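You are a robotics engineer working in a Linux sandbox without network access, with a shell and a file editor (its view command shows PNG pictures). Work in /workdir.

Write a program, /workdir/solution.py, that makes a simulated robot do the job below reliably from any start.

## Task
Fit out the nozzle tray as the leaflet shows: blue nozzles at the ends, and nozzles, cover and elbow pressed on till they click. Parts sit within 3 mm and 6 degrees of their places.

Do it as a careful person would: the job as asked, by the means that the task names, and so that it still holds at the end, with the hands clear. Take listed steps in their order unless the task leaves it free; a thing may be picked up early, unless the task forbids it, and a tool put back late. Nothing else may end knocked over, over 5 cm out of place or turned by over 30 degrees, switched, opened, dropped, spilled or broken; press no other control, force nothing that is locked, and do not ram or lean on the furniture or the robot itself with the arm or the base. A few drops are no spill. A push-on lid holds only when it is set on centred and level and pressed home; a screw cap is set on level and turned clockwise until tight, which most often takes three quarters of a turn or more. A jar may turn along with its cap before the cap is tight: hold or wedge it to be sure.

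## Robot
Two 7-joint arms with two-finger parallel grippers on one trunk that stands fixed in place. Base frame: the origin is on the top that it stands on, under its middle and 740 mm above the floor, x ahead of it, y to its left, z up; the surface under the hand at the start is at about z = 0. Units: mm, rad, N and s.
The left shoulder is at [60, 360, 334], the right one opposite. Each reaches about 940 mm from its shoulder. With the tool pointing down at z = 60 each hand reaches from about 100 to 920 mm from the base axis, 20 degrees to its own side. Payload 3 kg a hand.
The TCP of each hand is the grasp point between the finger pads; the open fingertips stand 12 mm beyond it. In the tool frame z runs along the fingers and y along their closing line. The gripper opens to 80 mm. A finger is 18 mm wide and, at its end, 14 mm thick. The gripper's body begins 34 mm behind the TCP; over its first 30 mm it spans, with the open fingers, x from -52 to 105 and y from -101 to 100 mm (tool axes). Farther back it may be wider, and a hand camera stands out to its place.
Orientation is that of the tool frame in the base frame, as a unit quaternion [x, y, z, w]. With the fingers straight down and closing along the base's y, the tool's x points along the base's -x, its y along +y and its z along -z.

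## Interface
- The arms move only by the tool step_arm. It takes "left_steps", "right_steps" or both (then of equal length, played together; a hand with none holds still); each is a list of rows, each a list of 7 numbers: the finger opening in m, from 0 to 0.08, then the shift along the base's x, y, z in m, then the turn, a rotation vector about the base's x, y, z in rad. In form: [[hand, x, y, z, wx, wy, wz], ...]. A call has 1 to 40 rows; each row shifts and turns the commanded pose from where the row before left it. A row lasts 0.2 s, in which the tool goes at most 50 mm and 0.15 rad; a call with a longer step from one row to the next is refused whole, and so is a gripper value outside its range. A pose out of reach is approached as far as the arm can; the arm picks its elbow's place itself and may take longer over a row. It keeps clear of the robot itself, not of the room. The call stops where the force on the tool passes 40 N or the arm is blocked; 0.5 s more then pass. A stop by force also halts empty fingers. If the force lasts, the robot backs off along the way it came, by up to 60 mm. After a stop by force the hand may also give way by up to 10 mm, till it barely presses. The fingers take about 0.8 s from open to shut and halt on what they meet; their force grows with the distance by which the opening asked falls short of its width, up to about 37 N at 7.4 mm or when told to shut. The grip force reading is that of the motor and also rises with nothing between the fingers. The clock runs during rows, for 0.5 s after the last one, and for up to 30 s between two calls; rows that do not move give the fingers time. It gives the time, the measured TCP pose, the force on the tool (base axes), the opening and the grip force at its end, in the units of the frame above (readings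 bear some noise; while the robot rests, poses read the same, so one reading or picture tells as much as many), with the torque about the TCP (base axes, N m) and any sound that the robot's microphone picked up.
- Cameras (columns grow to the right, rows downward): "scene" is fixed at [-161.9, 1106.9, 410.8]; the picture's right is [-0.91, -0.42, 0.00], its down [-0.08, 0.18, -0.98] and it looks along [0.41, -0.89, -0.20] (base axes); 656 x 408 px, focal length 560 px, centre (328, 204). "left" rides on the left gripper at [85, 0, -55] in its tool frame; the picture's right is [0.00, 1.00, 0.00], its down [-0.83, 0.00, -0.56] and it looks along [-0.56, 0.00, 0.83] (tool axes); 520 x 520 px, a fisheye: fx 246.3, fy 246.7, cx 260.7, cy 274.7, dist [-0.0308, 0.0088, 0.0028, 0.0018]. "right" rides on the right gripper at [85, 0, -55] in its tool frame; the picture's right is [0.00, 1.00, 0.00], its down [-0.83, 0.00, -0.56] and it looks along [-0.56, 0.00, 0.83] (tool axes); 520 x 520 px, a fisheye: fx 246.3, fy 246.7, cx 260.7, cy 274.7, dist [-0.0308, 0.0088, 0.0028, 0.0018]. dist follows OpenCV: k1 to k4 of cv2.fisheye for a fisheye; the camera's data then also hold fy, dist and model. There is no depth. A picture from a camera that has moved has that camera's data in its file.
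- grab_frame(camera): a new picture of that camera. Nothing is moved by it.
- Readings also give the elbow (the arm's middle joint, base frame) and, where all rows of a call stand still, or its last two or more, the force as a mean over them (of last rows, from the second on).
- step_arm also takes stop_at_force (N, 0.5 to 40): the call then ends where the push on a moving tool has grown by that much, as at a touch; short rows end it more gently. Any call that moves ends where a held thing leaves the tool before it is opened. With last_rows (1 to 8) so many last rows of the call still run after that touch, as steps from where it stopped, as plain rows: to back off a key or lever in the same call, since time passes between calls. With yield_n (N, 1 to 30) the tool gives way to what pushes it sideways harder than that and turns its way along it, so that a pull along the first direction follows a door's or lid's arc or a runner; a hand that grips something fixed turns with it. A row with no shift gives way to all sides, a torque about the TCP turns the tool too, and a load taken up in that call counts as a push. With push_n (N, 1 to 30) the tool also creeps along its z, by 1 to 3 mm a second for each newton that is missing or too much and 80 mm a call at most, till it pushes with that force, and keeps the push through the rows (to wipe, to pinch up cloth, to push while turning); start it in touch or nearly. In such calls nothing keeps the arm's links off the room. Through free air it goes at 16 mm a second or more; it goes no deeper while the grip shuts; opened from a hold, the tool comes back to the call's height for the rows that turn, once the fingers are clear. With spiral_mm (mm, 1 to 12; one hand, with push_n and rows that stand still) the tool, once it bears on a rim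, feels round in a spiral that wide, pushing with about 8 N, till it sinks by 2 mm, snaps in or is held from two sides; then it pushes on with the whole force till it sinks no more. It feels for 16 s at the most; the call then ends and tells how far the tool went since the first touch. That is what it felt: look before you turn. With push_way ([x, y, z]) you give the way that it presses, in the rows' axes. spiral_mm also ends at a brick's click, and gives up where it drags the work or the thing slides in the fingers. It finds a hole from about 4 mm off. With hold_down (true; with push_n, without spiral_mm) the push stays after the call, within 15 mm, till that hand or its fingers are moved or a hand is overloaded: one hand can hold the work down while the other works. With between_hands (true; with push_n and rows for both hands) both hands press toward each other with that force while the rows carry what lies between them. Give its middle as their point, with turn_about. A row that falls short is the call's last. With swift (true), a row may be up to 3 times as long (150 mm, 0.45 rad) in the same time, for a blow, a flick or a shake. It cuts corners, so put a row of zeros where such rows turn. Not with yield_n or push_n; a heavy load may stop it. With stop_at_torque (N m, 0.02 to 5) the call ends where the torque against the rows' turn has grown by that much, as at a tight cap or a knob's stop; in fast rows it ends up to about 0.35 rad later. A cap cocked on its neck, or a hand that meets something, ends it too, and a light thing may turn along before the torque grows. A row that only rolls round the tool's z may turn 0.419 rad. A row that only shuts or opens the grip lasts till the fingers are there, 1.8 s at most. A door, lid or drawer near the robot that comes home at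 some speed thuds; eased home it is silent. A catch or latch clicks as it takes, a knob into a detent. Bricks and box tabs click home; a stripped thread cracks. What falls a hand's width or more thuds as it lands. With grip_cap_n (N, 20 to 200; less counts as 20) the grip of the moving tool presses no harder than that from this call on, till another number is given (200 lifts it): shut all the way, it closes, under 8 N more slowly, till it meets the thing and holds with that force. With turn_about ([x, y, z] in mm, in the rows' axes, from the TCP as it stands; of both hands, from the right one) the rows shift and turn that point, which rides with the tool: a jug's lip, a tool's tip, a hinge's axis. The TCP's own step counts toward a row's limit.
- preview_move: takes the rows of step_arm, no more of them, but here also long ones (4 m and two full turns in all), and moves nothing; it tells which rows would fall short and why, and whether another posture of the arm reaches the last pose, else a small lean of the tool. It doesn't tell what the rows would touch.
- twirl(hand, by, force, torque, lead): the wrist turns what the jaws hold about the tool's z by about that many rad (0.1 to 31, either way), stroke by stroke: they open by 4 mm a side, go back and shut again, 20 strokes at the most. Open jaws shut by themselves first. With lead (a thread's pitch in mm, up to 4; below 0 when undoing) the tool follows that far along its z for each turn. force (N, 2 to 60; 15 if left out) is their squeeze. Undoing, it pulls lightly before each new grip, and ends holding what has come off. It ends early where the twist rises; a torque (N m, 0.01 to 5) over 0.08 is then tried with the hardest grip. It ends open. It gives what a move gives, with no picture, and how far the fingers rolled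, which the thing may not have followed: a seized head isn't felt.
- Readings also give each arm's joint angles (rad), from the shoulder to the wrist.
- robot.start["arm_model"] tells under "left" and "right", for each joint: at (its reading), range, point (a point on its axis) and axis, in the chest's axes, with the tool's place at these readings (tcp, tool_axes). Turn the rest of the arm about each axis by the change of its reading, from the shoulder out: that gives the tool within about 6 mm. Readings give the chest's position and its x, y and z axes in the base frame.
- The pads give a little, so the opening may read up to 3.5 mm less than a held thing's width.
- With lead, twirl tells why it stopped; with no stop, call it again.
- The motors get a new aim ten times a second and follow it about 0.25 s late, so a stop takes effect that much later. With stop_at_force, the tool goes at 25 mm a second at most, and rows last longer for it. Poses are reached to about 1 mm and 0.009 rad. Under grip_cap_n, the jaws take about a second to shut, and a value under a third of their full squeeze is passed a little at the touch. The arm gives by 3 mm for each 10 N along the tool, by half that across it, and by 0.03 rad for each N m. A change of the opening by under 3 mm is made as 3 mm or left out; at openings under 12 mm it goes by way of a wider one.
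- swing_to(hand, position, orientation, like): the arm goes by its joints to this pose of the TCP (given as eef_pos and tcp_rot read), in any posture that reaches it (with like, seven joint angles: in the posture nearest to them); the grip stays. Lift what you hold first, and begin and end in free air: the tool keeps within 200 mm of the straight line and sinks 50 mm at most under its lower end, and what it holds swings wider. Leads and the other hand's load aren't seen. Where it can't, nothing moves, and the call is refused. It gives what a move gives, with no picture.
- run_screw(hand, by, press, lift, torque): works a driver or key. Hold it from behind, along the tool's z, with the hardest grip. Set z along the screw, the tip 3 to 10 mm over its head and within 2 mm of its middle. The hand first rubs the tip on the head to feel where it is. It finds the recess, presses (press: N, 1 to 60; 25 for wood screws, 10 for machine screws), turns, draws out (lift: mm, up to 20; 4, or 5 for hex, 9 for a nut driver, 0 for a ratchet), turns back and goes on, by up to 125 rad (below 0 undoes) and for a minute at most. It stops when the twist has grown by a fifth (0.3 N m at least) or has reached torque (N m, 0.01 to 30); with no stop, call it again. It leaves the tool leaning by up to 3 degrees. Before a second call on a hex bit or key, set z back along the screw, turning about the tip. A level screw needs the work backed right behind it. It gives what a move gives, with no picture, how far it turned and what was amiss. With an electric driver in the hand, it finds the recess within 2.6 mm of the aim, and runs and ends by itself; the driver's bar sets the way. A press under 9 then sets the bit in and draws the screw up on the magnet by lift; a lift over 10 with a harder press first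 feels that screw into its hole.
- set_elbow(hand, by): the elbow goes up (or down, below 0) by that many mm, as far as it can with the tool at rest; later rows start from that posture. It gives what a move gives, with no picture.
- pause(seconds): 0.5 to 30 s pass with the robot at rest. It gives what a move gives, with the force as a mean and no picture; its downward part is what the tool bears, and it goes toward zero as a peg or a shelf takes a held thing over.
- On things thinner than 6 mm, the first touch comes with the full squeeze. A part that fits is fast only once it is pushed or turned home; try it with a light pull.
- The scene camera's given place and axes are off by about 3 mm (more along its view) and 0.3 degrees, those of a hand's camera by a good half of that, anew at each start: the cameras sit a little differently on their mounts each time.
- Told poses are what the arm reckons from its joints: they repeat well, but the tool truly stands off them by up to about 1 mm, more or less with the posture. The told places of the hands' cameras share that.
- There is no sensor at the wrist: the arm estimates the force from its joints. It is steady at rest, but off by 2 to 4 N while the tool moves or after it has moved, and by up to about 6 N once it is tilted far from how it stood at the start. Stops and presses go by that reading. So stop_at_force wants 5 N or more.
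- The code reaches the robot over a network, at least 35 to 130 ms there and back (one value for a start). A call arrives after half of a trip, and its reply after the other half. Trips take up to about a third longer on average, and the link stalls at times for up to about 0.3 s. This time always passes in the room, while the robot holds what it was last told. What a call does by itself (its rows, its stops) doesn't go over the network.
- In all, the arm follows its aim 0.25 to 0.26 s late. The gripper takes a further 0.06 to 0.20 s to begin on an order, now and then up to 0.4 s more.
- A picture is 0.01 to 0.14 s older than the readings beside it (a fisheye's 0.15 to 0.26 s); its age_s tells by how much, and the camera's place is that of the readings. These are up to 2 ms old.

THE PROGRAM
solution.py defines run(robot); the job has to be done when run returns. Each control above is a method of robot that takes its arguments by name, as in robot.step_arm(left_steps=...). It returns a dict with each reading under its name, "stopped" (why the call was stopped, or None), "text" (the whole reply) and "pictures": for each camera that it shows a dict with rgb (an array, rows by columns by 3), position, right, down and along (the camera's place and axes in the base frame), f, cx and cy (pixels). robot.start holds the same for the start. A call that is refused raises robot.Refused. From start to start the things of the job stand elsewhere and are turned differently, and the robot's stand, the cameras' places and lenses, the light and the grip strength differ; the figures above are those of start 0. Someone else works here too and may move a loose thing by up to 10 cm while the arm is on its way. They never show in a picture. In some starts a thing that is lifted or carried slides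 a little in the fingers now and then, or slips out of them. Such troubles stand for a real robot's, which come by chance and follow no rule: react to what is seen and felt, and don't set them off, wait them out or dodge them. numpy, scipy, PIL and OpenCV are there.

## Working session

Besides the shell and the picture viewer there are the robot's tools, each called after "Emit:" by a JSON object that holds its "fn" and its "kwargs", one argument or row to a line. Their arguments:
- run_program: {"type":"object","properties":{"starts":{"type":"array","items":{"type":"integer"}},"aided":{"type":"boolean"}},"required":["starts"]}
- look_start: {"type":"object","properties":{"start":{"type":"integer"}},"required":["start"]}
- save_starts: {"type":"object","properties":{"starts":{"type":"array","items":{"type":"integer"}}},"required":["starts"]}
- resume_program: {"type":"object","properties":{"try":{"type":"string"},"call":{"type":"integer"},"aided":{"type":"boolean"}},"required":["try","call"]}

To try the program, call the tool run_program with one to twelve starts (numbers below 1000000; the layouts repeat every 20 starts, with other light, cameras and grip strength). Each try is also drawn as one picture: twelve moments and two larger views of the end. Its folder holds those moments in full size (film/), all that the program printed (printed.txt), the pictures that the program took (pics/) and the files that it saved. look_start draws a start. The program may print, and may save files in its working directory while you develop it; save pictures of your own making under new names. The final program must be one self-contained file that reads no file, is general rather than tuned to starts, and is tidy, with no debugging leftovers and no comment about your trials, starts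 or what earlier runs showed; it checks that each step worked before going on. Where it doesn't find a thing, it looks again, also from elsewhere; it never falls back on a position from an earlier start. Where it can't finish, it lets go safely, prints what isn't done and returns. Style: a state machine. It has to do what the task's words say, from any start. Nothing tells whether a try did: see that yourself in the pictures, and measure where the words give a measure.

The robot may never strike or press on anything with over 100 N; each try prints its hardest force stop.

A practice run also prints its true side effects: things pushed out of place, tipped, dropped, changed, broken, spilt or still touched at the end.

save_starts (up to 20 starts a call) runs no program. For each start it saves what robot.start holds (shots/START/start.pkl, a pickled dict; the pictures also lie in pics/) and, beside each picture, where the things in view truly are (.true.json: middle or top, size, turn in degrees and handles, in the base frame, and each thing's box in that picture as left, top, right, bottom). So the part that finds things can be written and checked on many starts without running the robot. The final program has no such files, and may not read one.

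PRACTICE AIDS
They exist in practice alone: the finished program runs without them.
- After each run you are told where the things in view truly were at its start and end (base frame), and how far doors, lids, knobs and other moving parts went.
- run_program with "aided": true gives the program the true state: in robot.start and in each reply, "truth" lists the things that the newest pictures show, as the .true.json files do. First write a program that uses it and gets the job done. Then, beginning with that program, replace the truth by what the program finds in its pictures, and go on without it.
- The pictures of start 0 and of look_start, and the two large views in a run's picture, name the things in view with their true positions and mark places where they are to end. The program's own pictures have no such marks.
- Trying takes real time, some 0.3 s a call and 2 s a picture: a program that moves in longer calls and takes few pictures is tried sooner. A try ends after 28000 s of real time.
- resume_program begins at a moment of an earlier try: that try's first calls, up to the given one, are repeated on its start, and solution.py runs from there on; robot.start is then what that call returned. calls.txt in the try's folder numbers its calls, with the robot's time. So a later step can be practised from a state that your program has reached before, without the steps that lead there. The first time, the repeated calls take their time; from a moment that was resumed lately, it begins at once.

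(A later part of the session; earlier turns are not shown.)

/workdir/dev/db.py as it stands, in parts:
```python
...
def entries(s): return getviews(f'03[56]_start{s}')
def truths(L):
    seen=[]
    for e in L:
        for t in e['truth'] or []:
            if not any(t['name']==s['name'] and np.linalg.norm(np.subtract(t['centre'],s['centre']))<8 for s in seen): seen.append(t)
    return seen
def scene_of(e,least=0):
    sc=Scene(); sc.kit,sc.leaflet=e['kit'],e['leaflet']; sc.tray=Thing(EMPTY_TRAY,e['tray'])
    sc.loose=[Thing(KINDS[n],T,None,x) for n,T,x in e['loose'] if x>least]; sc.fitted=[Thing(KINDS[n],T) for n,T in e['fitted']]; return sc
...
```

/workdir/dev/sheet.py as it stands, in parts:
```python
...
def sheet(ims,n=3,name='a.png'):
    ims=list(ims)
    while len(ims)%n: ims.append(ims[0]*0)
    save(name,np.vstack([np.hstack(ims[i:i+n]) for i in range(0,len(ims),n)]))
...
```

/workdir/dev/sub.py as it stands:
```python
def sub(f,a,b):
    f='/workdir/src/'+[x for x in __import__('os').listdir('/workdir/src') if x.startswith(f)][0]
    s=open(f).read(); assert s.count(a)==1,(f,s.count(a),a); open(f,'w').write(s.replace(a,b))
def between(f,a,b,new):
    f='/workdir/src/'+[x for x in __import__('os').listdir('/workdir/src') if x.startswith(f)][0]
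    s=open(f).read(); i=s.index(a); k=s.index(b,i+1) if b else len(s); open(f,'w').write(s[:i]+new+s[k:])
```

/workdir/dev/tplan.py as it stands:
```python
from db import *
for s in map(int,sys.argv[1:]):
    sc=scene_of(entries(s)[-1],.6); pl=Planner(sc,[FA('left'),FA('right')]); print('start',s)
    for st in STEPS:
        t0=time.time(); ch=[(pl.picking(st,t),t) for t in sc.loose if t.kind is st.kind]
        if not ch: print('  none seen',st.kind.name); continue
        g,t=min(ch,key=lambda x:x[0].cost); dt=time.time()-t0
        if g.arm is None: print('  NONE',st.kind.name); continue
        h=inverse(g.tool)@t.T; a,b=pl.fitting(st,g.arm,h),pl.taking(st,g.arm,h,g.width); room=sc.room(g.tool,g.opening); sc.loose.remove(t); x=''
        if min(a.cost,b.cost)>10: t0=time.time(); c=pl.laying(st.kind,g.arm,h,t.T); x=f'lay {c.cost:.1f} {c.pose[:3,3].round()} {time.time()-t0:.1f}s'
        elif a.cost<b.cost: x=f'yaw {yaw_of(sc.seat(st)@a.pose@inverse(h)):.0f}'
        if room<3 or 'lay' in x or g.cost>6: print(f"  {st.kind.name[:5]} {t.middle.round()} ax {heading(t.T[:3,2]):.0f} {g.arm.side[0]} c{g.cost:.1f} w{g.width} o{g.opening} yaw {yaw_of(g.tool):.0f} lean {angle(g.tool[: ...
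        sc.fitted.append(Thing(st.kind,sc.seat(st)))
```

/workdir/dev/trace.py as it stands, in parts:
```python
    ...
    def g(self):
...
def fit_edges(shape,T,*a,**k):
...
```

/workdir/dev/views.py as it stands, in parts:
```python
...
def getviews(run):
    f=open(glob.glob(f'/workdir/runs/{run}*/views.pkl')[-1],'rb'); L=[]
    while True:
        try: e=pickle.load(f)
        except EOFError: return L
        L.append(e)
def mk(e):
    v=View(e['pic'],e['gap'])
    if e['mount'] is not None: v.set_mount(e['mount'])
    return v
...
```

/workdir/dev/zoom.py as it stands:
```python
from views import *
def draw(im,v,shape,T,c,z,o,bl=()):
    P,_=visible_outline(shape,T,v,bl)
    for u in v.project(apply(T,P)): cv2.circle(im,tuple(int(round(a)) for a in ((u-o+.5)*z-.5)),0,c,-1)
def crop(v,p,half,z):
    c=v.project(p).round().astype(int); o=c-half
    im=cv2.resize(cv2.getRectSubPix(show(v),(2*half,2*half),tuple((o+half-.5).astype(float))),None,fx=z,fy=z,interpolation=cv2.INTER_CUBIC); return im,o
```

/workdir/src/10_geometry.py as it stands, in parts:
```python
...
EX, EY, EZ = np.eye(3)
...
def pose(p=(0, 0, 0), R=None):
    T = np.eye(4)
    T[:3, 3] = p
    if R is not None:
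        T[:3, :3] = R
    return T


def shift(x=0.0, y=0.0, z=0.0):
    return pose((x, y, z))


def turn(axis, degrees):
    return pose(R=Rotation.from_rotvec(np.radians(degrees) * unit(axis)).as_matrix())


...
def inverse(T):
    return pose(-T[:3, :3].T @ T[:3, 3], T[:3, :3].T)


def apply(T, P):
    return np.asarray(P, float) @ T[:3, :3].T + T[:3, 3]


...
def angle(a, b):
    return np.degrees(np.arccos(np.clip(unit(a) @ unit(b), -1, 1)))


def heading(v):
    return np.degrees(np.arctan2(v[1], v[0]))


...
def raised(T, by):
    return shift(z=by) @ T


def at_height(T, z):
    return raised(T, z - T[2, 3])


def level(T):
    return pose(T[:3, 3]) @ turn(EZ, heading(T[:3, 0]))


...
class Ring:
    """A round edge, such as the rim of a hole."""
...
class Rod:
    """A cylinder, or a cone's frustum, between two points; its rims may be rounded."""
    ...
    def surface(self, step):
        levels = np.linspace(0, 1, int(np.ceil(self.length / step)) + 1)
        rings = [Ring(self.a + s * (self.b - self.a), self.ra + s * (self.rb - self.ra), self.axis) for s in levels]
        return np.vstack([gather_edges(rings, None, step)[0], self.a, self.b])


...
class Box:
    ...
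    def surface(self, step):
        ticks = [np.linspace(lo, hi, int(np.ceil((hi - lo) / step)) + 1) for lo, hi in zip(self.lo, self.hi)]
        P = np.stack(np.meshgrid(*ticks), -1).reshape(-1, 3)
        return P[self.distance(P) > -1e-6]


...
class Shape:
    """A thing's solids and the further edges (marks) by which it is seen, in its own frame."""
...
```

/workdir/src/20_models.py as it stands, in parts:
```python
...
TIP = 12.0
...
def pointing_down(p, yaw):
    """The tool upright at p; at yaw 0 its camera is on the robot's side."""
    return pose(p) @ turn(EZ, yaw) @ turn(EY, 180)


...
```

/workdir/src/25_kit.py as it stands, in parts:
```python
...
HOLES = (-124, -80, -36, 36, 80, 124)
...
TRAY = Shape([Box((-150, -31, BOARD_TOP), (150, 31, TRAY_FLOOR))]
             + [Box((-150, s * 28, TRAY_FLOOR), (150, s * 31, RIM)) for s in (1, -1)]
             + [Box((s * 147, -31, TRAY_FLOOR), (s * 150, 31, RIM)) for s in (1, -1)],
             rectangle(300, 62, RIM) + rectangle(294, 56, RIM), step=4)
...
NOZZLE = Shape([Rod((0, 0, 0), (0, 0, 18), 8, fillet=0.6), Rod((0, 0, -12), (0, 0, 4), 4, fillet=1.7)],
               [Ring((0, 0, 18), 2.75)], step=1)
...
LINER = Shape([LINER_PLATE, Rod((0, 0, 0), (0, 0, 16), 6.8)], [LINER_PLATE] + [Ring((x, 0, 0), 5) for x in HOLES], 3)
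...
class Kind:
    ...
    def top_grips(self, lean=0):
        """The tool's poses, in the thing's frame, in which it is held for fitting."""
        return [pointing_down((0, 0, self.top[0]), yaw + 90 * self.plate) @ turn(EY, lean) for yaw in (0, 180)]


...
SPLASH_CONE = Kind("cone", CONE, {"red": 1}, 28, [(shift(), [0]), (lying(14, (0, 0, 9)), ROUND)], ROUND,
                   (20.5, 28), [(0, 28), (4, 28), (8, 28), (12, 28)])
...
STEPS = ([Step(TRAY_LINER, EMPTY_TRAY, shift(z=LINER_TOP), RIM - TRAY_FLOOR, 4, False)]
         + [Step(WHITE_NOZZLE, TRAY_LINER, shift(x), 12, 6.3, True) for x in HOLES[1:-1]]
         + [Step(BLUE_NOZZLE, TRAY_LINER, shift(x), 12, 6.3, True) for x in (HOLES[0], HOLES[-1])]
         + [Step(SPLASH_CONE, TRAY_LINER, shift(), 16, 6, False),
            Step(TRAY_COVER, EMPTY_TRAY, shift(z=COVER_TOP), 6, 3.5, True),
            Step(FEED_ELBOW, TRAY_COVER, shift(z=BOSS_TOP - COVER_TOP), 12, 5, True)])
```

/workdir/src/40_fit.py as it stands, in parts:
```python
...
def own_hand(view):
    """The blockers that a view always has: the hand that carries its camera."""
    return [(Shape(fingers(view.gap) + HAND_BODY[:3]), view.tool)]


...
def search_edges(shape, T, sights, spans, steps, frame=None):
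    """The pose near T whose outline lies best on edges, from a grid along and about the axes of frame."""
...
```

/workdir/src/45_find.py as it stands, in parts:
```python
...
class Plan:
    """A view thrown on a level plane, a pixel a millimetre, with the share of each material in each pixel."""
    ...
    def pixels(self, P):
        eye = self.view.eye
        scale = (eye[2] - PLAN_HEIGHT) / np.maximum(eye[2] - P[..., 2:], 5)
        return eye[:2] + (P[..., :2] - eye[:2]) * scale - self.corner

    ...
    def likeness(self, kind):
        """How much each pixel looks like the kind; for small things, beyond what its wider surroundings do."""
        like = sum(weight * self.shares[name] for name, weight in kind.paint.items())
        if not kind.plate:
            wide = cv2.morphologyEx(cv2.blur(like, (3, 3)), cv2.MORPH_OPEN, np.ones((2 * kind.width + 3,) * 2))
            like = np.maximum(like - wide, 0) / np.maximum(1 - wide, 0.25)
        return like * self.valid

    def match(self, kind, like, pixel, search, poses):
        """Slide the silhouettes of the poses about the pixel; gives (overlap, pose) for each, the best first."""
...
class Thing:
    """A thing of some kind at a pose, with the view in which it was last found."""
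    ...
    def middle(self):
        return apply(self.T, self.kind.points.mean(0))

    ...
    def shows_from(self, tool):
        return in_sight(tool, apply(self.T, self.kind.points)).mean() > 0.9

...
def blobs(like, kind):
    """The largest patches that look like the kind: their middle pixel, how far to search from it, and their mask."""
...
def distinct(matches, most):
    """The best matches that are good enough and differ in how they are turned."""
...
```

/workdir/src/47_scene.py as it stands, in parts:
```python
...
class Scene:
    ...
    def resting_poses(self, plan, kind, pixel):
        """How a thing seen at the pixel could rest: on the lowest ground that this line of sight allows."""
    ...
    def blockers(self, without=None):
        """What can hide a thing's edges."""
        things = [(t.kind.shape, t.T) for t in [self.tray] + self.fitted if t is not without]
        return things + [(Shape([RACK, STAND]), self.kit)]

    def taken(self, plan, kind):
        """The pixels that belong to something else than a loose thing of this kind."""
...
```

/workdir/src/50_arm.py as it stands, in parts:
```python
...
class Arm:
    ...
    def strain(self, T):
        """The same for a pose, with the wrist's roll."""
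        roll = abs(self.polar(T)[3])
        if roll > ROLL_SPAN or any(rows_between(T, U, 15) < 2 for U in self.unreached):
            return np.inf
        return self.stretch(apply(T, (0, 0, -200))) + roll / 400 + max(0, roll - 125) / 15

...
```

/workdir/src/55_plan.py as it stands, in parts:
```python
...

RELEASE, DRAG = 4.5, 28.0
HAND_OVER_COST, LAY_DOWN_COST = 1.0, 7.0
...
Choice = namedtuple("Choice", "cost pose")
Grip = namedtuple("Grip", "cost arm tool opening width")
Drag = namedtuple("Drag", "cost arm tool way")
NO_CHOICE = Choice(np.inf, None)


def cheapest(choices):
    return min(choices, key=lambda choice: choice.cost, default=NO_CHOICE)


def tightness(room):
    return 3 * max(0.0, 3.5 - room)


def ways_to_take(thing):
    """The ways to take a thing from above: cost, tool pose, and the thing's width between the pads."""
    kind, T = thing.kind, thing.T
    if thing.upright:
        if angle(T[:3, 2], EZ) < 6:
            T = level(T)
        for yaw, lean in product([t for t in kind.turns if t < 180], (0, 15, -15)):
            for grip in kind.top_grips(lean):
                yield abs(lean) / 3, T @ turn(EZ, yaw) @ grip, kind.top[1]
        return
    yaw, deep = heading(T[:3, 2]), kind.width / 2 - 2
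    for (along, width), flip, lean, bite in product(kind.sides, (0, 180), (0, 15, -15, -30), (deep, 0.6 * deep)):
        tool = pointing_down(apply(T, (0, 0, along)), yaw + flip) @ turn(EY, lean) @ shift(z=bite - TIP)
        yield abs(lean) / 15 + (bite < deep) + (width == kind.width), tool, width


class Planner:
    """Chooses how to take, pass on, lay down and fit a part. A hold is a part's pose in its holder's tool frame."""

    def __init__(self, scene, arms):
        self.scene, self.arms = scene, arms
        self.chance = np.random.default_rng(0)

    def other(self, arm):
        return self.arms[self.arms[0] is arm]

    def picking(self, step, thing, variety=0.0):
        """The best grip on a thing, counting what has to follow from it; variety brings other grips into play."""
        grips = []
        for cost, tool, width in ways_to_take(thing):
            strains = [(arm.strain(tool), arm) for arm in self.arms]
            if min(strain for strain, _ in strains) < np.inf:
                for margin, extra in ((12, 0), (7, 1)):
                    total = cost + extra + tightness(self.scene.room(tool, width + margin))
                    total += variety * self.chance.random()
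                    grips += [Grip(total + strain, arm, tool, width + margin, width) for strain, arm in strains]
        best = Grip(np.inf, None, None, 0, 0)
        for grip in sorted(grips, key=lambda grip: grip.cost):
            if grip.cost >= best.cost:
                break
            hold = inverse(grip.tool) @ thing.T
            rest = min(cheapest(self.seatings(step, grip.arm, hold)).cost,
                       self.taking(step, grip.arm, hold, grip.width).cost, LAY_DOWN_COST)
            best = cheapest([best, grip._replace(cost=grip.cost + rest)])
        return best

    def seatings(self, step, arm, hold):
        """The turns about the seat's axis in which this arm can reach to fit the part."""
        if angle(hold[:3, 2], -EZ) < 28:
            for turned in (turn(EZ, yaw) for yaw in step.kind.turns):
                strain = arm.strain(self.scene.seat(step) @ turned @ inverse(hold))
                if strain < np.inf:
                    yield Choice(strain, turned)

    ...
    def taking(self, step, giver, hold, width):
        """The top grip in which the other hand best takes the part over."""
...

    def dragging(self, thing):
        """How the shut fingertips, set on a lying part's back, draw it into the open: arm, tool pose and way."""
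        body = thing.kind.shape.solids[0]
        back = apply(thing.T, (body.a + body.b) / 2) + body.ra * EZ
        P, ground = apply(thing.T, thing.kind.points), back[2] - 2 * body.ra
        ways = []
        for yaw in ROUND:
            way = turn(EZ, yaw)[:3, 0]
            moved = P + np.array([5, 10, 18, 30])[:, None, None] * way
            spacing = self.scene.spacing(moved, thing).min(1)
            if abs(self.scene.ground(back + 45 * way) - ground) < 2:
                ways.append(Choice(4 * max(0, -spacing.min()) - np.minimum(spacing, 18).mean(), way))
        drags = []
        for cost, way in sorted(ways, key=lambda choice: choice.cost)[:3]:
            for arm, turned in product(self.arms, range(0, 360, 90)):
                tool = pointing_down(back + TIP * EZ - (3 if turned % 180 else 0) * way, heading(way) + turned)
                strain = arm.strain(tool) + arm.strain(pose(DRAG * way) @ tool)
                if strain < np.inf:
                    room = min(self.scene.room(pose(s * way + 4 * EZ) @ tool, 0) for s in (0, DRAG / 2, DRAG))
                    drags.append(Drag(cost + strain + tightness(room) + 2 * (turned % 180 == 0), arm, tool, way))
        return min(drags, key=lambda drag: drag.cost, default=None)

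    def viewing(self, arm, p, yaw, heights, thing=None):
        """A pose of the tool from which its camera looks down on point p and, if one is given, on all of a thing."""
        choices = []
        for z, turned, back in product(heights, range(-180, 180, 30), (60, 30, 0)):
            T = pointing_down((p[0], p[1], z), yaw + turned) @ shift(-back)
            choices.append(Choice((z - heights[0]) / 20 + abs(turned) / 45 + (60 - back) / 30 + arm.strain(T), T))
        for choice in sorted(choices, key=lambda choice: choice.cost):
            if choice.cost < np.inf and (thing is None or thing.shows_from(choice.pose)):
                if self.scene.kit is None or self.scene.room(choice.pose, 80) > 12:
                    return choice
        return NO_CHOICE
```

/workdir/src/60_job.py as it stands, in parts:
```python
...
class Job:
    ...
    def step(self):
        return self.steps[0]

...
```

```bash
cd /workdir/dev; cp -r ../src /tmp/src_bak1; cat > /tmp/ed.py <<'E'
from sub import *
sub('55_','''RELEASE, DRAG = 4.5, 28.0''','''RELEASE = 4.5''')
sub('55_','''Grip = namedtuple("Grip", "cost arm tool opening width")
Drag = namedtuple("Drag", "cost arm tool way")
NO_CHOICE = Choice(np.inf, None)
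''','''Way = namedtuple("Way", "cost tool width makeshift")
Grip = namedtuple("Grip", "cost arm tool opening width makeshift room")
NO_CHOICE, NO_GRIP = Choice(np.inf, None), Grip(np.inf, None, None, 0, 0, False, -np.inf)
''')
between('55_','def ways_to_take','class Planner','''def ways_to_take(thing):
    """The ways to take a thing from above by its top or square to its axis."""
    kind, T = thing.kind, thing.T
    if thing.upright:
        if angle(T[:3, 2], EZ) < 6:
            T = level(T)
        for yaw, lean in product([t for t in kind.turns if t < 180], (0, 15, -15)):
            for grip in kind.top_grips(lean):
                yield Way(abs(lean) / 3, T @ turn(EZ, yaw) @ grip, kind.top[1], False)
        return
    yaw, deep = heading(T[:3, 2]), kind.width / 2 - 2
    for (along, width), flip, lean, bite in product(kind.sides, (0, 180), (0, 15, -15, -30), (deep, 0.6 * deep)):
        tool = pointing_down(apply(T, (0, 0, along)), yaw + flip) @ turn(EY, lean) @ shift(z=bite - TIP)
        yield Way(abs(lean) / 15 + (bite < deep) + (width == kind.width), tool, width, False)


def ways_to_pinch(thing):
    """Makeshift ways to shift a lying thing: the pads meet two of its outermost points that face each other."""
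    P = apply(thing.T, thing.kind.shape.surface(1.2))
    for yaw, clearance in product(range(0, 180, 10), (2, 5)):
        tips = pointing_down((*thing.middle[:2], P[:, 2].min() + clearance), yaw)
        Q = apply(inverse(tips), P)
        for x in np.arange(-20, 20.1, 2.5):
            between = Q[(np.abs(Q[:, 0] - x) < 10.5) & (Q[:, 2] < 0.5)]
            well_in = between[(np.abs(between[:, 0] - x) < 6.5) & (between[:, 2] < -2)]
            if len(well_in):
                low, high = between[:, 1].min(), between[:, 1].max()
                one, other = well_in[well_in[:, 1] < low + 0.25], well_in[well_in[:, 1] > high - 0.25]
                slant = np.linalg.norm((one[:, None] - other)[..., ::2], axis=-1).min(initial=np.inf) / (high - low)
                if slant < 0.4:
                    cost = LAY_DOWN_COST + 6 * slant + abs(x) / 6 + clearance / 5
                    for flip in (0, 180):
                        yield Way(cost, tips @ shift(x, (low + high) / 2, -TIP) @ turn(EZ, flip), high - low, True)


''')
between('55_','    def picking','    def seatings','''    def picking(self, step, thing, variety=0.0):
        """The best grip on a thing, counting what has to follow from it; variety brings other grips into play."""
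        ways = [*ways_to_take(thing), *([] if thing.upright else ways_to_pinch(thing))]
        ways = [way._replace(cost=way.cost + variety * self.chance.random()) for way in ways]
        best = NO_GRIP
        for way, (margin, extra) in product(sorted(ways, key=lambda way: way.cost), ((12, 0), (7, 1))):
            costs = [(way.cost + extra + arm.strain(way.tool), arm) for arm in self.arms]
            if min(cost for cost, _ in costs) < best.cost:
                room = self.scene.room(way.tool, way.width + margin)
                for cost, arm in costs:
                    cost += tightness(room)
                    if cost < best.cost and not way.makeshift:
                        cost += self.sequel(step, thing, arm, way)
                    grip = Grip(cost, arm, way.tool, way.width + margin, way.width, way.makeshift, room)
                    best = cheapest([best, grip])
        return best

    def sequel(self, step, thing, arm, way):
        """What it costs to go on from a grip: by fitting, by a hand-over or by laying the thing down."""
        hold = inverse(way.tool) @ thing.T
        if thing.kind is not step.kind:
            return LAY_DOWN_COST
        return min(cheapest(self.seatings(step, arm, hold)).cost, self.taking(step, arm, hold, way.width).cost,
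                   LAY_DOWN_COST)

''')
between('55_','    def dragging','    def viewing','')
E
PYTHONPATH=. python /tmp/ed.py; sed -i 's/if room<3 or .lay. in x or g.cost>6: print(f"  /if room<3 or g.cost>6: print(f"  {"M" if g.makeshift else " "} /; s/ w{g.width} o{g.opening}/ w{g.width:.1f} o{g.opening:.0f} z{g.tool[2,3]-24:.1f}/; s/if min(a.cost,b.cost)>10:/if min(a.cost,b.cost)>10 or g.makeshift:/' tplan.py; sed -i "s/{\"M\" if g.makeshift else \" \"}/{'M' if g.makeshift else ' '}/" tplan.py
(python tplan.py $(seq 40 49) > /tmp/p1.txt &  python tplan.py $(seq 50 59) > /tmp/p2.txt; wait); cat /tmp/p1.txt /tmp/p2.txt | cut -c1-150
```

```text
start 40
  M white [357. -77.  20.] ax -120 r c7.6 w30.0 o42 z1.8 yaw 150 lean 0 room 3.8 fit inf take inf 2.7s lay 2.2 [398.  49.  20.] 0.2s
  M white [309.  98.  20.] ax 153 l c10.0 w23.6 o36 z2.0 yaw -170 lean 0 room 4.0 fit inf take inf 2.1s lay 0.7 [438.  29.  20.] 0.2s
    blue  [369. 178.  20.] ax -145 r c8.5 w8.0 o20 z1.9 yaw -145 lean 0 room 1.1 fit inf take 1.0 0.7s 
    elbow [ 326. -392.   21.] ax -107 l c11.4 w12.0 o24 z4.4 yaw -107 lean 0 room 1.7 fit inf take 3.3 0.3s 
start 41
  M white [386. -18.  20.] ax 133 l c7.7 w32.3 o44 z1.9 yaw -160 lean 0 room 3.9 fit inf take inf 2.2s lay 1.1 [439.  50.  20.] 0.2s
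  M white [311. 109.  20.] ax 72 r c8.2 w32.3 o44 z1.4 yaw -180 lean 0 room 3.4 fit inf take inf 1.7s lay 0.3 [419.  30.  20.] 0.2s
  M white [355. 238.  20.] ax 99 r c9.0 w16.4 o28 z3.8 yaw 100 lean 0 room 3.9 fit inf take inf 1.0s lay 0.5 [419.  30.  21.] 0.2s
  M blue  [365.  34.  20.] ax 74 r c8.0 w32.1 o44 z1.8 yaw -180 lean 0 room 3.8 fit inf take inf 0.5s lay 0.3 [419.  30.  20.] 0.2s
    cone [506. -21.  13.] ax 7 r c10.1 w28.0 o40 z-5.9 yaw 7 lean 15 room 1.5 fit inf take 1.0 2.2s 
start 42
    white [311. 205.  20.] ax 48 r c5.4 w8.0 o15 z2.2 yaw 48 lean 0 room 2.4 fit inf take 1.0 2.3s 
  M white [380.  15.  20.] ax 62 l c9.5 w23.9 o36 z1.7 yaw -160 lean 0 room 3.7 fit inf take inf 1.8s lay 0.6 [399.  31.  20.] 0.2s
  M blue  [376. -31.  20.] ax -95 r c7.8 w32.3 o44 z1.8 yaw 150 lean 0 room 3.8 fit inf take inf 0.5s lay 1.1 [399.  31.  20.] 0.2s
start 43
  M white [367. 233.  20.] ax 71 r c7.6 w16.1 o28 z1.8 yaw 70 lean 0 room 3.8 fit inf take inf 1.3s lay 0.5 [421.  30.  20.] 0.3s
  M white [367.  70.  20.] ax -109 r c7.7 w32.3 o44 z1.5 yaw -180 lean 0 room 3.5 fit inf take inf 0.6s lay 1.5 [421.  30.  20.] 0.3s
start 44
  M white [370. 124.  20.] ax -101 r c8.1 w32.3 o44 z1.6 yaw -170 lean 0 room 3.6 fit inf take inf 1.5s lay 1.2 [438.  30.  20.] 0.2s
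  M white [331. -63.  20.] ax -93 r c8.3 w16.4 o28 z1.5 yaw 90 lean 0 room 3.5 fit inf take inf 0.9s lay 0.5 [418.  30.  20.] 0.2s
  M cone [ 345. -268.   26.] ax 28 l c8.0 w32.2 o44 z1.4 yaw -180 lean 0 room 3.4 fit inf take inf 1.1s lay 0.5 [418.  30.  26.] 0.2s
start 45
  M white [368. -45.  20.] ax 40 r c9.0 w32.3 o44 z4.7 yaw 110 lean 0 room 4.7 fit inf take inf 2.9s lay 0.4 [440.  30.  20.] 0.2s
  M white [378.  56.  20.] ax -34 l c9.1 w31.4 o43 z1.7 yaw -160 lean 0 room 3.7 fit inf take inf 1.3s lay 0.5 [440.  30.  20.] 0.2s
  M blue  [313. 154.  20.] ax 66 r c7.8 w32.3 o44 z1.5 yaw -180 lean 0 room 3.5 fit inf take inf 1.1s lay 0.5 [440.  30.  20.] 0.2s
  M blue  [382.  -5.  20.] ax 107 l c7.9 w32.2 o44 z1.6 yaw -180 lean 0 room 3.6 fit inf take inf 0.6s lay 1.2 [440.  50.  20.] 0.2s
start 46
  M white [317. 213.  20.] ax -91 r c8.5 w30.2 o42 z1.5 yaw -180 lean 0 room 3.5 fit inf take inf 2.7s lay 2.1 [419. -10.  20.] 0.2s
  M white [376. 101.  20.] ax 32 r c9.5 w23.9 o36 z1.7 yaw 170 lean 0 room 3.7 fit inf take inf 1.9s lay 0.2 [419.  10.  20.] 0.1s
  M elbow [ 350. -276.   21.] ax -16 l c8.0 w48.4 o60 z2.0 yaw -60 lean 0 room 4.0 fit inf take inf 0.5s lay 0.2 [419.  10.  21.] 0.2s
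start 47
  M white [387.  41.  20.] ax 84 l c8.0 w32.2 o44 z1.9 yaw -160 lean 0 room 3.9 fit inf take inf 5.7s lay 1.3 [440. -70.  20.] 0.3s
  M white [310. 135.  20.] ax -173 r c10.3 w16.4 o28 z1.8 yaw -170 lean 0 room 3.8 fit inf take inf 5.1s lay 0.6 [440.  30.  20.] 0.2s
  M white [365. -21.  20.] ax 93 r c19.1 w32.3 o39 z1.8 yaw 160 lean 0 room 0.5 fit inf take inf 2.7s lay 0.4 [440.  30.  20.] 0.3s
    blue  [385. 169.  20.] ax 119 r c6.3 w8.0 o15 z1.9 yaw 119 lean 0 room 2.1 fit inf take 1.0 2.5s 
  M blue  [364.  11.  20.] ax 58 l c9.3 w24.1 o36 z1.9 yaw -170 lean 0 room 3.9 fit inf take inf 1.9s lay 0.6 [400.  30.  20.] 0.3s
  M cone [379. -79.  26.] ax -93 l c8.2 w32.0 o44 z1.8 yaw -130 lean 0 room 3.8 fit inf take inf 1.1s lay 0.5 [420.  30.  26.] 0.3s
start 48
  M white [382. 114.  20.] ax -70 r c7.6 w32.3 o44 z1.7 yaw -180 lean 0 room 3.7 fit inf take inf 0.7s lay 1.5 [421.  89.  20.] 0.3s
  M blue  [382.  43.  20.] ax 47 r c7.7 w32.3 o44 z1.7 yaw 160 lean 0 room 3.7 fit inf take inf 0.6s lay 0.3 [401.  29.  20.] 0.2s
start 49
  M white [363. 277.  20.] ax 61 r c26.7 w23.9 o31 z1.8 yaw 20 lean 0 room -1.8 fit inf take inf 3.0s lay 0.6 [439.   9.  20.] 0.2s
start 50
  M white [360.  55.  20.] ax -76 r c13.2 w32.0 o44 z2.0 yaw -180 lean 0 room 2.0 fit inf take inf 2.2s lay 1.3 [399.  50.  20.] 0.2s
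    blue  [373.  -5.  20.] ax -117 l c3.9 w8.0 o20 z4.1 yaw -117 lean 0 room 2.9 fit inf take 1.0 0.9s 
  M blue  [308. 174.  20.] ax -54 r c8.5 w32.2 o44 z1.7 yaw -170 lean 0 room 3.7 fit inf take inf 0.5s lay 0.8 [399.  50.  20.] 0.2s
  M elbow [ 369. -345.   21.] ax -99 l c9.3 w36.4 o48 z3.9 yaw 170 lean 0 room 5.8 fit inf take inf 0.7s lay 0.3 [419.  30.  21.] 0.2s
start 51
  M blue  [314. 184.  20.] ax -130 r c10.1 w23.8 o36 z1.4 yaw -170 lean 0 room 3.4 fit inf take inf 2.1s lay 0.6 [419.  29.  20.] 0.2s
    elbow [ 372. -411.   20.] ax -36 l c6.6 w12.0 o24 z4.0 yaw -36 lean 15 room 3.6 fit inf take 3.2 0.4s 
start 52
  M white [380.  -3.  20.] ax 118 l c7.8 w32.2 o44 z2.0 yaw -170 lean 0 room 4.0 fit inf take inf 2.3s lay 1.1 [421.  49.  20.] 0.2s
  M white [365.  68.  20.] ax 59 l c9.3 w24.1 o36 z1.7 yaw -170 lean 0 room 3.7 fit inf take inf 1.7s lay 0.6 [401.  29.  20.] 0.2s
  M blue  [369. 170.  20.] ax 2 r c7.8 w16.4 o28 z1.7 yaw -180 lean 0 room 3.7 fit inf take inf 0.7s lay 0.5 [401.  29.  20.] 0.2s
start 53
  M blue  [378. -53.  20.] ax 65 l c8.3 w32.2 o44 z1.4 yaw -180 lean 0 room 3.4 fit inf take inf 0.6s lay 0.9 [402. -10.  21.] 0.1s
    cover [ 469. -339.   17.] ax 8 r c7.1 w24.0 o36 z12.8 yaw 2 lean 0 room 3.5 fit inf take inf 0.1s lay 3.0 [ 421. -290.   24.] 2.8s
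start 54
    white [388. 238.  20.] ax 62 r c3.6 w8.0 o15 z1.6 yaw 62 lean 0 room 3.0 fit inf take 1.0 2.9s 
  M white [353.  20.  20.] ax -135 r c8.4 w32.2 o44 z4.2 yaw 110 lean 0 room 4.2 fit inf take inf 2.5s lay 0.4 [420.   9.  21.] 0.1s
  M white [367. 291.  20.] ax 39 r c9.3 w24.1 o36 z1.7 yaw 170 lean 0 room 3.7 fit inf take inf 1.7s lay 0.2 [420.   9.  20.] 0.1s
  M blue  [361.  47.  20.] ax 19 r c8.1 w30.2 o42 z4.7 yaw 110 lean 0 room 4.7 fit inf take inf 1.6s lay 0.1 [400.   9.  20.] 0.1s
  M blue  [312. 276.  20.] ax 59 r c8.4 w32.3 o44 z1.8 yaw 170 lean 0 room 3.8 fit inf take inf 0.7s lay 0.1 [400.   9.  20.] 0.1s
start 55
  M white [355. 237.  20.] ax -4 r c7.9 w32.1 o44 z1.7 yaw 70 lean 0 room 3.7 fit inf take inf 1.1s lay 0.3 [400.  29.  20.] 0.2s
    white [328. -80.  20.] ax -93 r c8.0 w8.0 o20 z4.4 yaw 87 lean 0 room 3.8 fit inf take inf 0.6s lay 0.5 [400.  29.  20.] 0.2s
start 56
  M white [ 382. -108.   20.] ax -49 l c7.7 w32.3 o44 z1.8 yaw -160 lean 0 room 3.8 fit inf take inf 2.7s lay 0.2 [420.  10.  20.] 0.1s
  M white [378. -32.  20.] ax 56 r c7.9 w32.3 o44 z1.8 yaw 170 lean 0 room 3.8 fit inf take inf 2.0s lay 0.1 [400.  10.  20.] 0.1s
  M white [314.  58.  20.] ax -133 r c9.3 w24.2 o36 z1.4 yaw -180 lean 0 room 3.4 fit inf take inf 1.4s lay 0.4 [420.  10.  20.] 0.1s
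    cone [ 331. -412.   22.] ax -160 l c7.2 w28.0 o40 z8.0 yaw 105 lean 15 room 5.5 fit 4.8 take inf 0.3s yaw -90
    cover [ 442. -402.   16.] ax 1 r c7.1 w24.0 o36 z12.6 yaw 0 lean 0 room 3.5 fit inf take inf 0.1s lay 3.0 [ 421. -290.   24.] 2.7s
start 57
    white [381.  -7.  20.] ax 85 r c5.1 w8.0 o15 z4.7 yaw 85 lean 0 room 2.8 fit inf take 1.0 3.2s 
  M white [372.  42.  20.] ax -77 r c7.8 w32.3 o44 z2.0 yaw 170 lean 0 room 3.6 fit inf take inf 0.7s lay 1.0 [400.  50.  20.] 0.2s
  M blue  [383. 183.  20.] ax -82 r c7.6 w32.3 o44 z1.7 yaw 30 lean 0 room 3.7 fit inf take inf 0.6s lay 0.3 [400.  30.  20.] 0.2s
    elbow [ 326. -403.   21.] ax 80 r c15.8 w12.0 o24 z3.4 yaw 80 lean 30 room 2.5 fit inf take inf 0.3s lay 9.8 [420.  50.  21.] 7.8s
start 58
  M white [360. 235.  20.] ax -44 r c7.8 w32.3 o44 z1.8 yaw 70 lean 0 room 3.8 fit inf take inf 1.6s lay 0.3 [400.  30.  20.] 0.2s
  M white [311. 100.  20.] ax -178 r c8.5 w16.4 o28 z1.4 yaw -180 lean 0 room 3.4 fit inf take inf 1.0s lay 0.5 [420.  30.  20.] 0.2s
    elbow [ 335. -379.   21.] ax -63 l c30.4 w18.0 o30 z1.2 yaw -63 lean 15 room -4.9 fit inf take 3.1 0.6s 
start 59
  M white [348. 239.  20.] ax 105 r c9.5 w32.3 o44 z1.2 yaw 40 lean 0 room 3.1 fit inf take inf 1.1s lay 0.8 [441.  30.  21.] 0.2s
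```

```bash
cd /workdir/dev; cat > t20.py <<'E'
from db import *
from zoom import crop,draw
ims=[]
for s in (44,46,49,55):
    L=entries(s); sc=scene_of(L[-1]); tr=[t for t in truths(L) if 'cone' in t['name']][0]; k=SPLASH_CONE
    for e in L[2:6]:
        v=mk(e); T=pose(np.array(tr['centre'])-11*EZ)
        if not Thing(k,T).shows_from(v.tool): continue
        p=Plan(v); like=p.likeness(k)*~sc.taken(p,k)
        for pixel,search,blob in blobs(like,k):
            m=p.match(k,like,pixel,search,sc.resting_poses(p,k,pixel)); out=[]
            up=[x for x in m if x[1][2,2]>.5][:1]
            for o,T2 in distinct(m,3)+up:
                f=fit_edges(k.shape,T2,[(v,sc.blockers()+own_hand(v))],(2,2,1,2,2,8)); out.append(f"{'U' if T2[2,2]>.5 else 'L'} {o:.2f}/{f.support:.2f}")
            print(s,e['side'],round(angle(v.eye-T[:3,3],EZ)),out)
        im,o=crop(v,T[:3,3]+10*EZ,25,5); a=cv2.getRectSubPix((255*like).astype(np.uint8),(60,60),tuple(map(float,p.pixels(T[:3,3]+10*EZ)))); a=cv2.resize(np.dstack([a]*3),(250,250)); ims.append(np.vstack([im,a]))
sheet(ims[:14],7)
E
python t20.py
```

```text
44 right 20 ['L 0.90/0.51', 'L 0.89/0.43', 'L 0.89/0.44', 'U 0.88/0.92']
44 right 30 ['L 0.88/0.38', 'L 0.88/0.40', 'L 0.87/0.52', 'U 0.86/0.92']
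44 left 50 ['L 0.84/0.52', 'L 0.83/0.58', 'L 0.83/0.56', 'U 0.81/0.91']
46 right 32 ['L 0.82/0.39', 'L 0.81/0.42', 'L 0.81/0.43', 'U 0.76/0.93']
46 left 19 ['L 0.91/0.45', 'L 0.90/0.45', 'L 0.90/0.35', 'U 0.89/0.89']
46 left 49 ['L 0.79/0.49', 'L 0.79/0.58', 'L 0.78/0.57', 'U 0.76/0.91']
49 right 38 ['L 0.84/0.59', 'L 0.84/0.46', 'L 0.84/0.34', 'U 0.80/0.91']
49 left 21 ['L 0.91/0.41', 'L 0.90/0.50', 'L 0.89/0.40', 'U 0.88/0.90']
49 left 47 ['L 0.83/0.68', 'L 0.83/0.55', 'L 0.82/0.50', 'U 0.78/0.91']
55 right 18 ['L 0.91/0.46', 'L 0.90/0.41', 'L 0.89/0.44', 'U 0.89/0.92']
55 right 48 ['L 0.76/0.52', 'L 0.76/0.56', 'L 0.74/0.52', 'U 0.73/0.89']
55 left 32 ['L 0.84/0.39', 'L 0.84/0.42', 'L 0.82/0.38', 'U 0.78/0.88']
```

View /workdir/v/a.png

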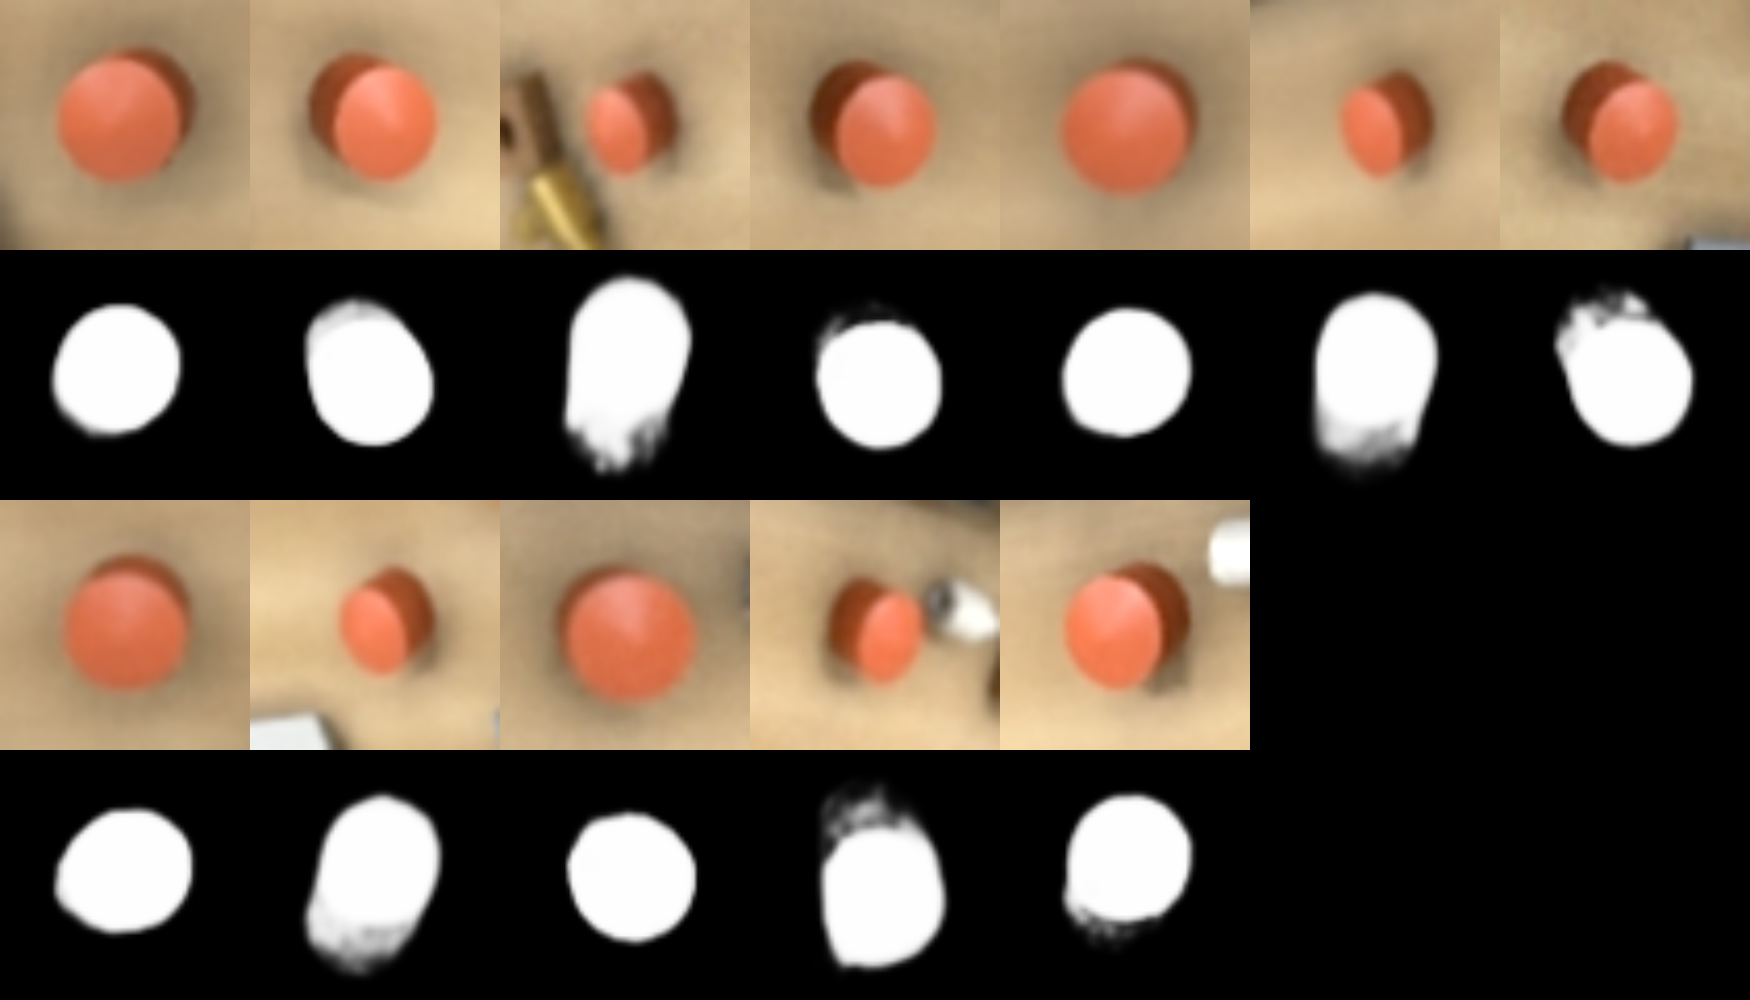

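```bash
cd /workdir/dev; cat > t21.py <<'E'
from db import *
def tr(e,n):
    t=[t for t in e['truth'] if t['name']==n]; return np.array(t[0]['centre'][:2]) if t else np.array([np.nan]*2)
def moved(s,T):
    return Rod(apply(T,s.a),apply(T,s.b),s.ra,s.rb,s.fillet)
R=[]
for run in ('033_start20','033_start21','033_start28','033_start33'):
    L=getviews(run)
    for i,e in enumerate(L[:-2]):
        if e['label']=='present' and L[i+1]['label']=='present' and L[i-1]['label']!='present' and 'nozzle' in e['part'][0]:
            sc=scene_of(e); liner=sc.fitted[0]; st=STEPS[len(sc.fitted)]; vs=[mk(x) for x in L[i:i+2]]; hold=L[i+2]['hold'] if L[i+2]['hold'] is not None else L[i+1]['hold']
            def sights(without): return [(v,[b for t,b in zip([sc.tray]+sc.fitted,sc.blockers()) if t not in without]+own_hand(v)+[(NOZZLE,v.tool@hold)]) for v in vs]
            T=at_height(level(liner.T),34); S=sights([liner])
            T=search_edges(LINER,T,S[:1],(3,3,0,0,0,0),(1,)*6); f=fit_edges(LINER,T,S,(2,2,.7,.15,.15,1),reaches=(3,2,1.5))
            hs=Shape([],[Ring((x,0,0),5) for x in HOLES],0.8); h=fit_edges(hs,f.T,S,(1,1,.5,.1,.1,.3),reaches=(2,1.5,1.5))
            T0=raised(h.T,-34); g=fit_edges(TRAY,T0,sights([sc.tray]),(.8,.8,.4,.1,.1,.3),reaches=(2,1.5,1.5))
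            seat=lambda T:apply(T,st.seat[:3,3])[:2]
            tl,tt=tr(e,'tray liner'),tr(e,'nozzle tray')
            print(run[-2:],i,int(st.seat[0,3]),f"sup {f.support:.2f} {h.support:.2f} {g.support:.2f}",'holes-liner',(seat(h.T)-seat(f.T)).round(1),'z',round(f.T[2,3]-34,1),round(h.T[2,3]-34,1),round(g.T[2,3],1),'tray-holes',(seat(g.T)-seat(h.T)).round(1),'true',tt-tl,'linererr',(h.T[:2,3]-tl).round(1), 'trayerr',(g.T[:2,3]-tt).round(1))
E
python t21.py
```

```text
20 13 -80 sup 0.82 0.92 0.69 holes-liner [ 0. -0.] z 0.2 0.2 -0.0 tray-holes [ 0.4 -1.1] true [ 0. -1.] linererr [-0.6  1.1] trayerr [-0.3  1. ]
20 19 -36 sup 0.86 0.96 0.76 holes-liner [-0.1 -0. ] z 0.1 0.1 -0.4 tray-holes [ 0.1 -0.6] true [0. 0.] linererr [-0.6  1.4] trayerr [-0.4  0.8]
20 25 36 sup 0.91 0.97 0.80 holes-liner [-0.1  0. ] z -0.2 -0.1 -0.4 tray-holes [ 0.1 -0. ] true [ 0. -1.] linererr [0.6 1.4] trayerr [0.8 2.4]
20 33 80 sup 0.88 0.95 0.83 holes-liner [0.1 0.2] z -0.4 -0.3 -0.5 tray-holes [ 0.  -0.2] true [0. 0.] linererr [0.4 1.4] trayerr [0.4 1.2]
20 39 -124 sup 0.77 0.99 0.78 holes-liner [ 0.2 -0.3] z -0.1 -0.1 0.1 tray-holes [ 0.2 -0.5] true [0. 0.] linererr [-1.   1.3] trayerr [-1.   0.7]
20 45 124 sup 0.91 0.95 0.80 holes-liner [0.1 0.3] z -0.3 -0.4 -0.6 tray-holes [ 0.3 -0.9] true [ 1. -1.] linererr [0.7 0.6] trayerr [-0.4  0.7]
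21 13 -80 sup 0.88 0.94 0.78 holes-liner [-0.1 -0. ] z 0.5 0.5 0.3 tray-holes [-0.7 -0.6] true [0. 0.] linererr [0. 1.] trayerr [-0.3  0.5]
21 20 -36 sup 0.93 0.98 0.70 holes-liner [ 0. -0.] z -0.3 -0.3 -0.4 tray-holes [-0.3 -0.8] true [0. 0.] linererr [0.1 0.1] trayerr [ 0.  -0.7]
28 13 -80 sup 0.88 0.96 0.72 holes-liner [-0.1 -0.2] z 0.1 0.1 -0.4 tray-holes [ 0.3 -0.5] true [0. 0.] linererr [ 0.6 -1. ] trayerr [ 0.9 -1.5]
28 18 -36 sup 0.93 0.99 0.74 holes-liner [-0.2 -0. ] z -0.0 -0.2 -0.6 tray-holes [0.3 1. ] true [0. 0.] linererr [ 0.4 -1.2] trayerr [ 0.8 -0.2]
28 24 36 sup 0.77 1.00 0.67 holes-liner [-0.2 -0.1] z -0.6 -0.8 -0.9 tray-holes [ 0.7 -0.3] true [0. 0.] linererr [-1.  0.] trayerr [-0.4 -0.3]
28 34 80 sup 0.75 0.95 0.69 holes-liner [0.  0.2] z -0.4 -0.2 -0.6 tray-holes [ 0.4 -0.4] true [ 1. -1.] linererr [-0.1  0.3] trayerr [-0.8  0.9]
28 43 -124 sup 0.71 0.79 0.46 holes-liner [-0.  -0.1] z -0.7 -0.9 -1.3 tray-holes [ 0.6 -0.8] true [1. 0.] linererr [-0.3  0.3] trayerr [-0.5 -0.6]
28 46 -124 sup 0.67 0.56 0.38 holes-liner [ 0.1 -0.1] z -0.5 -0.4 -0.9 tray-holes [ 0.9 -0.6] true [ 1. -1.] linererr [-1.2 -0.4] trayerr [-1.4 -0. ]
33 15 -80 sup 0.91 0.97 0.73 holes-liner [-0.1  0. ] z 0.2 0.2 -0.0 tray-holes [-0.7 -0.7] true [ 0. -1.] linererr [-0.3  0.9] trayerr [-0.9  1.2]
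33 21 -36 sup 0.94 0.98 0.80 holes-liner [-0.1  0. ] z -0.1 -0.1 -0.0 tray-holes [-0.4 -0.8] true [0. 0.] linererr [-0.4  0.6] trayerr [-0.9 -0.2]
33 27 36 sup 0.91 1.00 0.79 holes-liner [-0.   0.1] z -0.1 -0.1 -0.3 tray-holes [-0.6 -0.3] true [ 0. -1.] linererr [-0.3  1.1] trayerr [-0.9  1.8]
33 33 80 sup 0.87 1.00 0.79 holes-liner [0.  0.2] z -0.3 -0.2 -0.4 tray-holes [-0.6 -0.6] true [-1. -1.] linererr [-0.4  1. ] trayerr [0.  1.4]
33 38 -124 sup 0.51 0.69 0.51 holes-liner [ 0.3 -0.1] z -0.1 -0.3 -0.5 tray-holes [-0.1 -0.9] true [ 0. -1.] linererr [0.3 1.4] trayerr [-0.5  1.4]
33 43 -124 sup 0.65 0.38 0.40 holes-liner [ 0.2 -0.7] z 1.6 1.6 0.3 tray-holes [ 0.2 -0.8] true [-1. -1.] linererr [-1.9  4.3] trayerr [-0.4  4.5]
```

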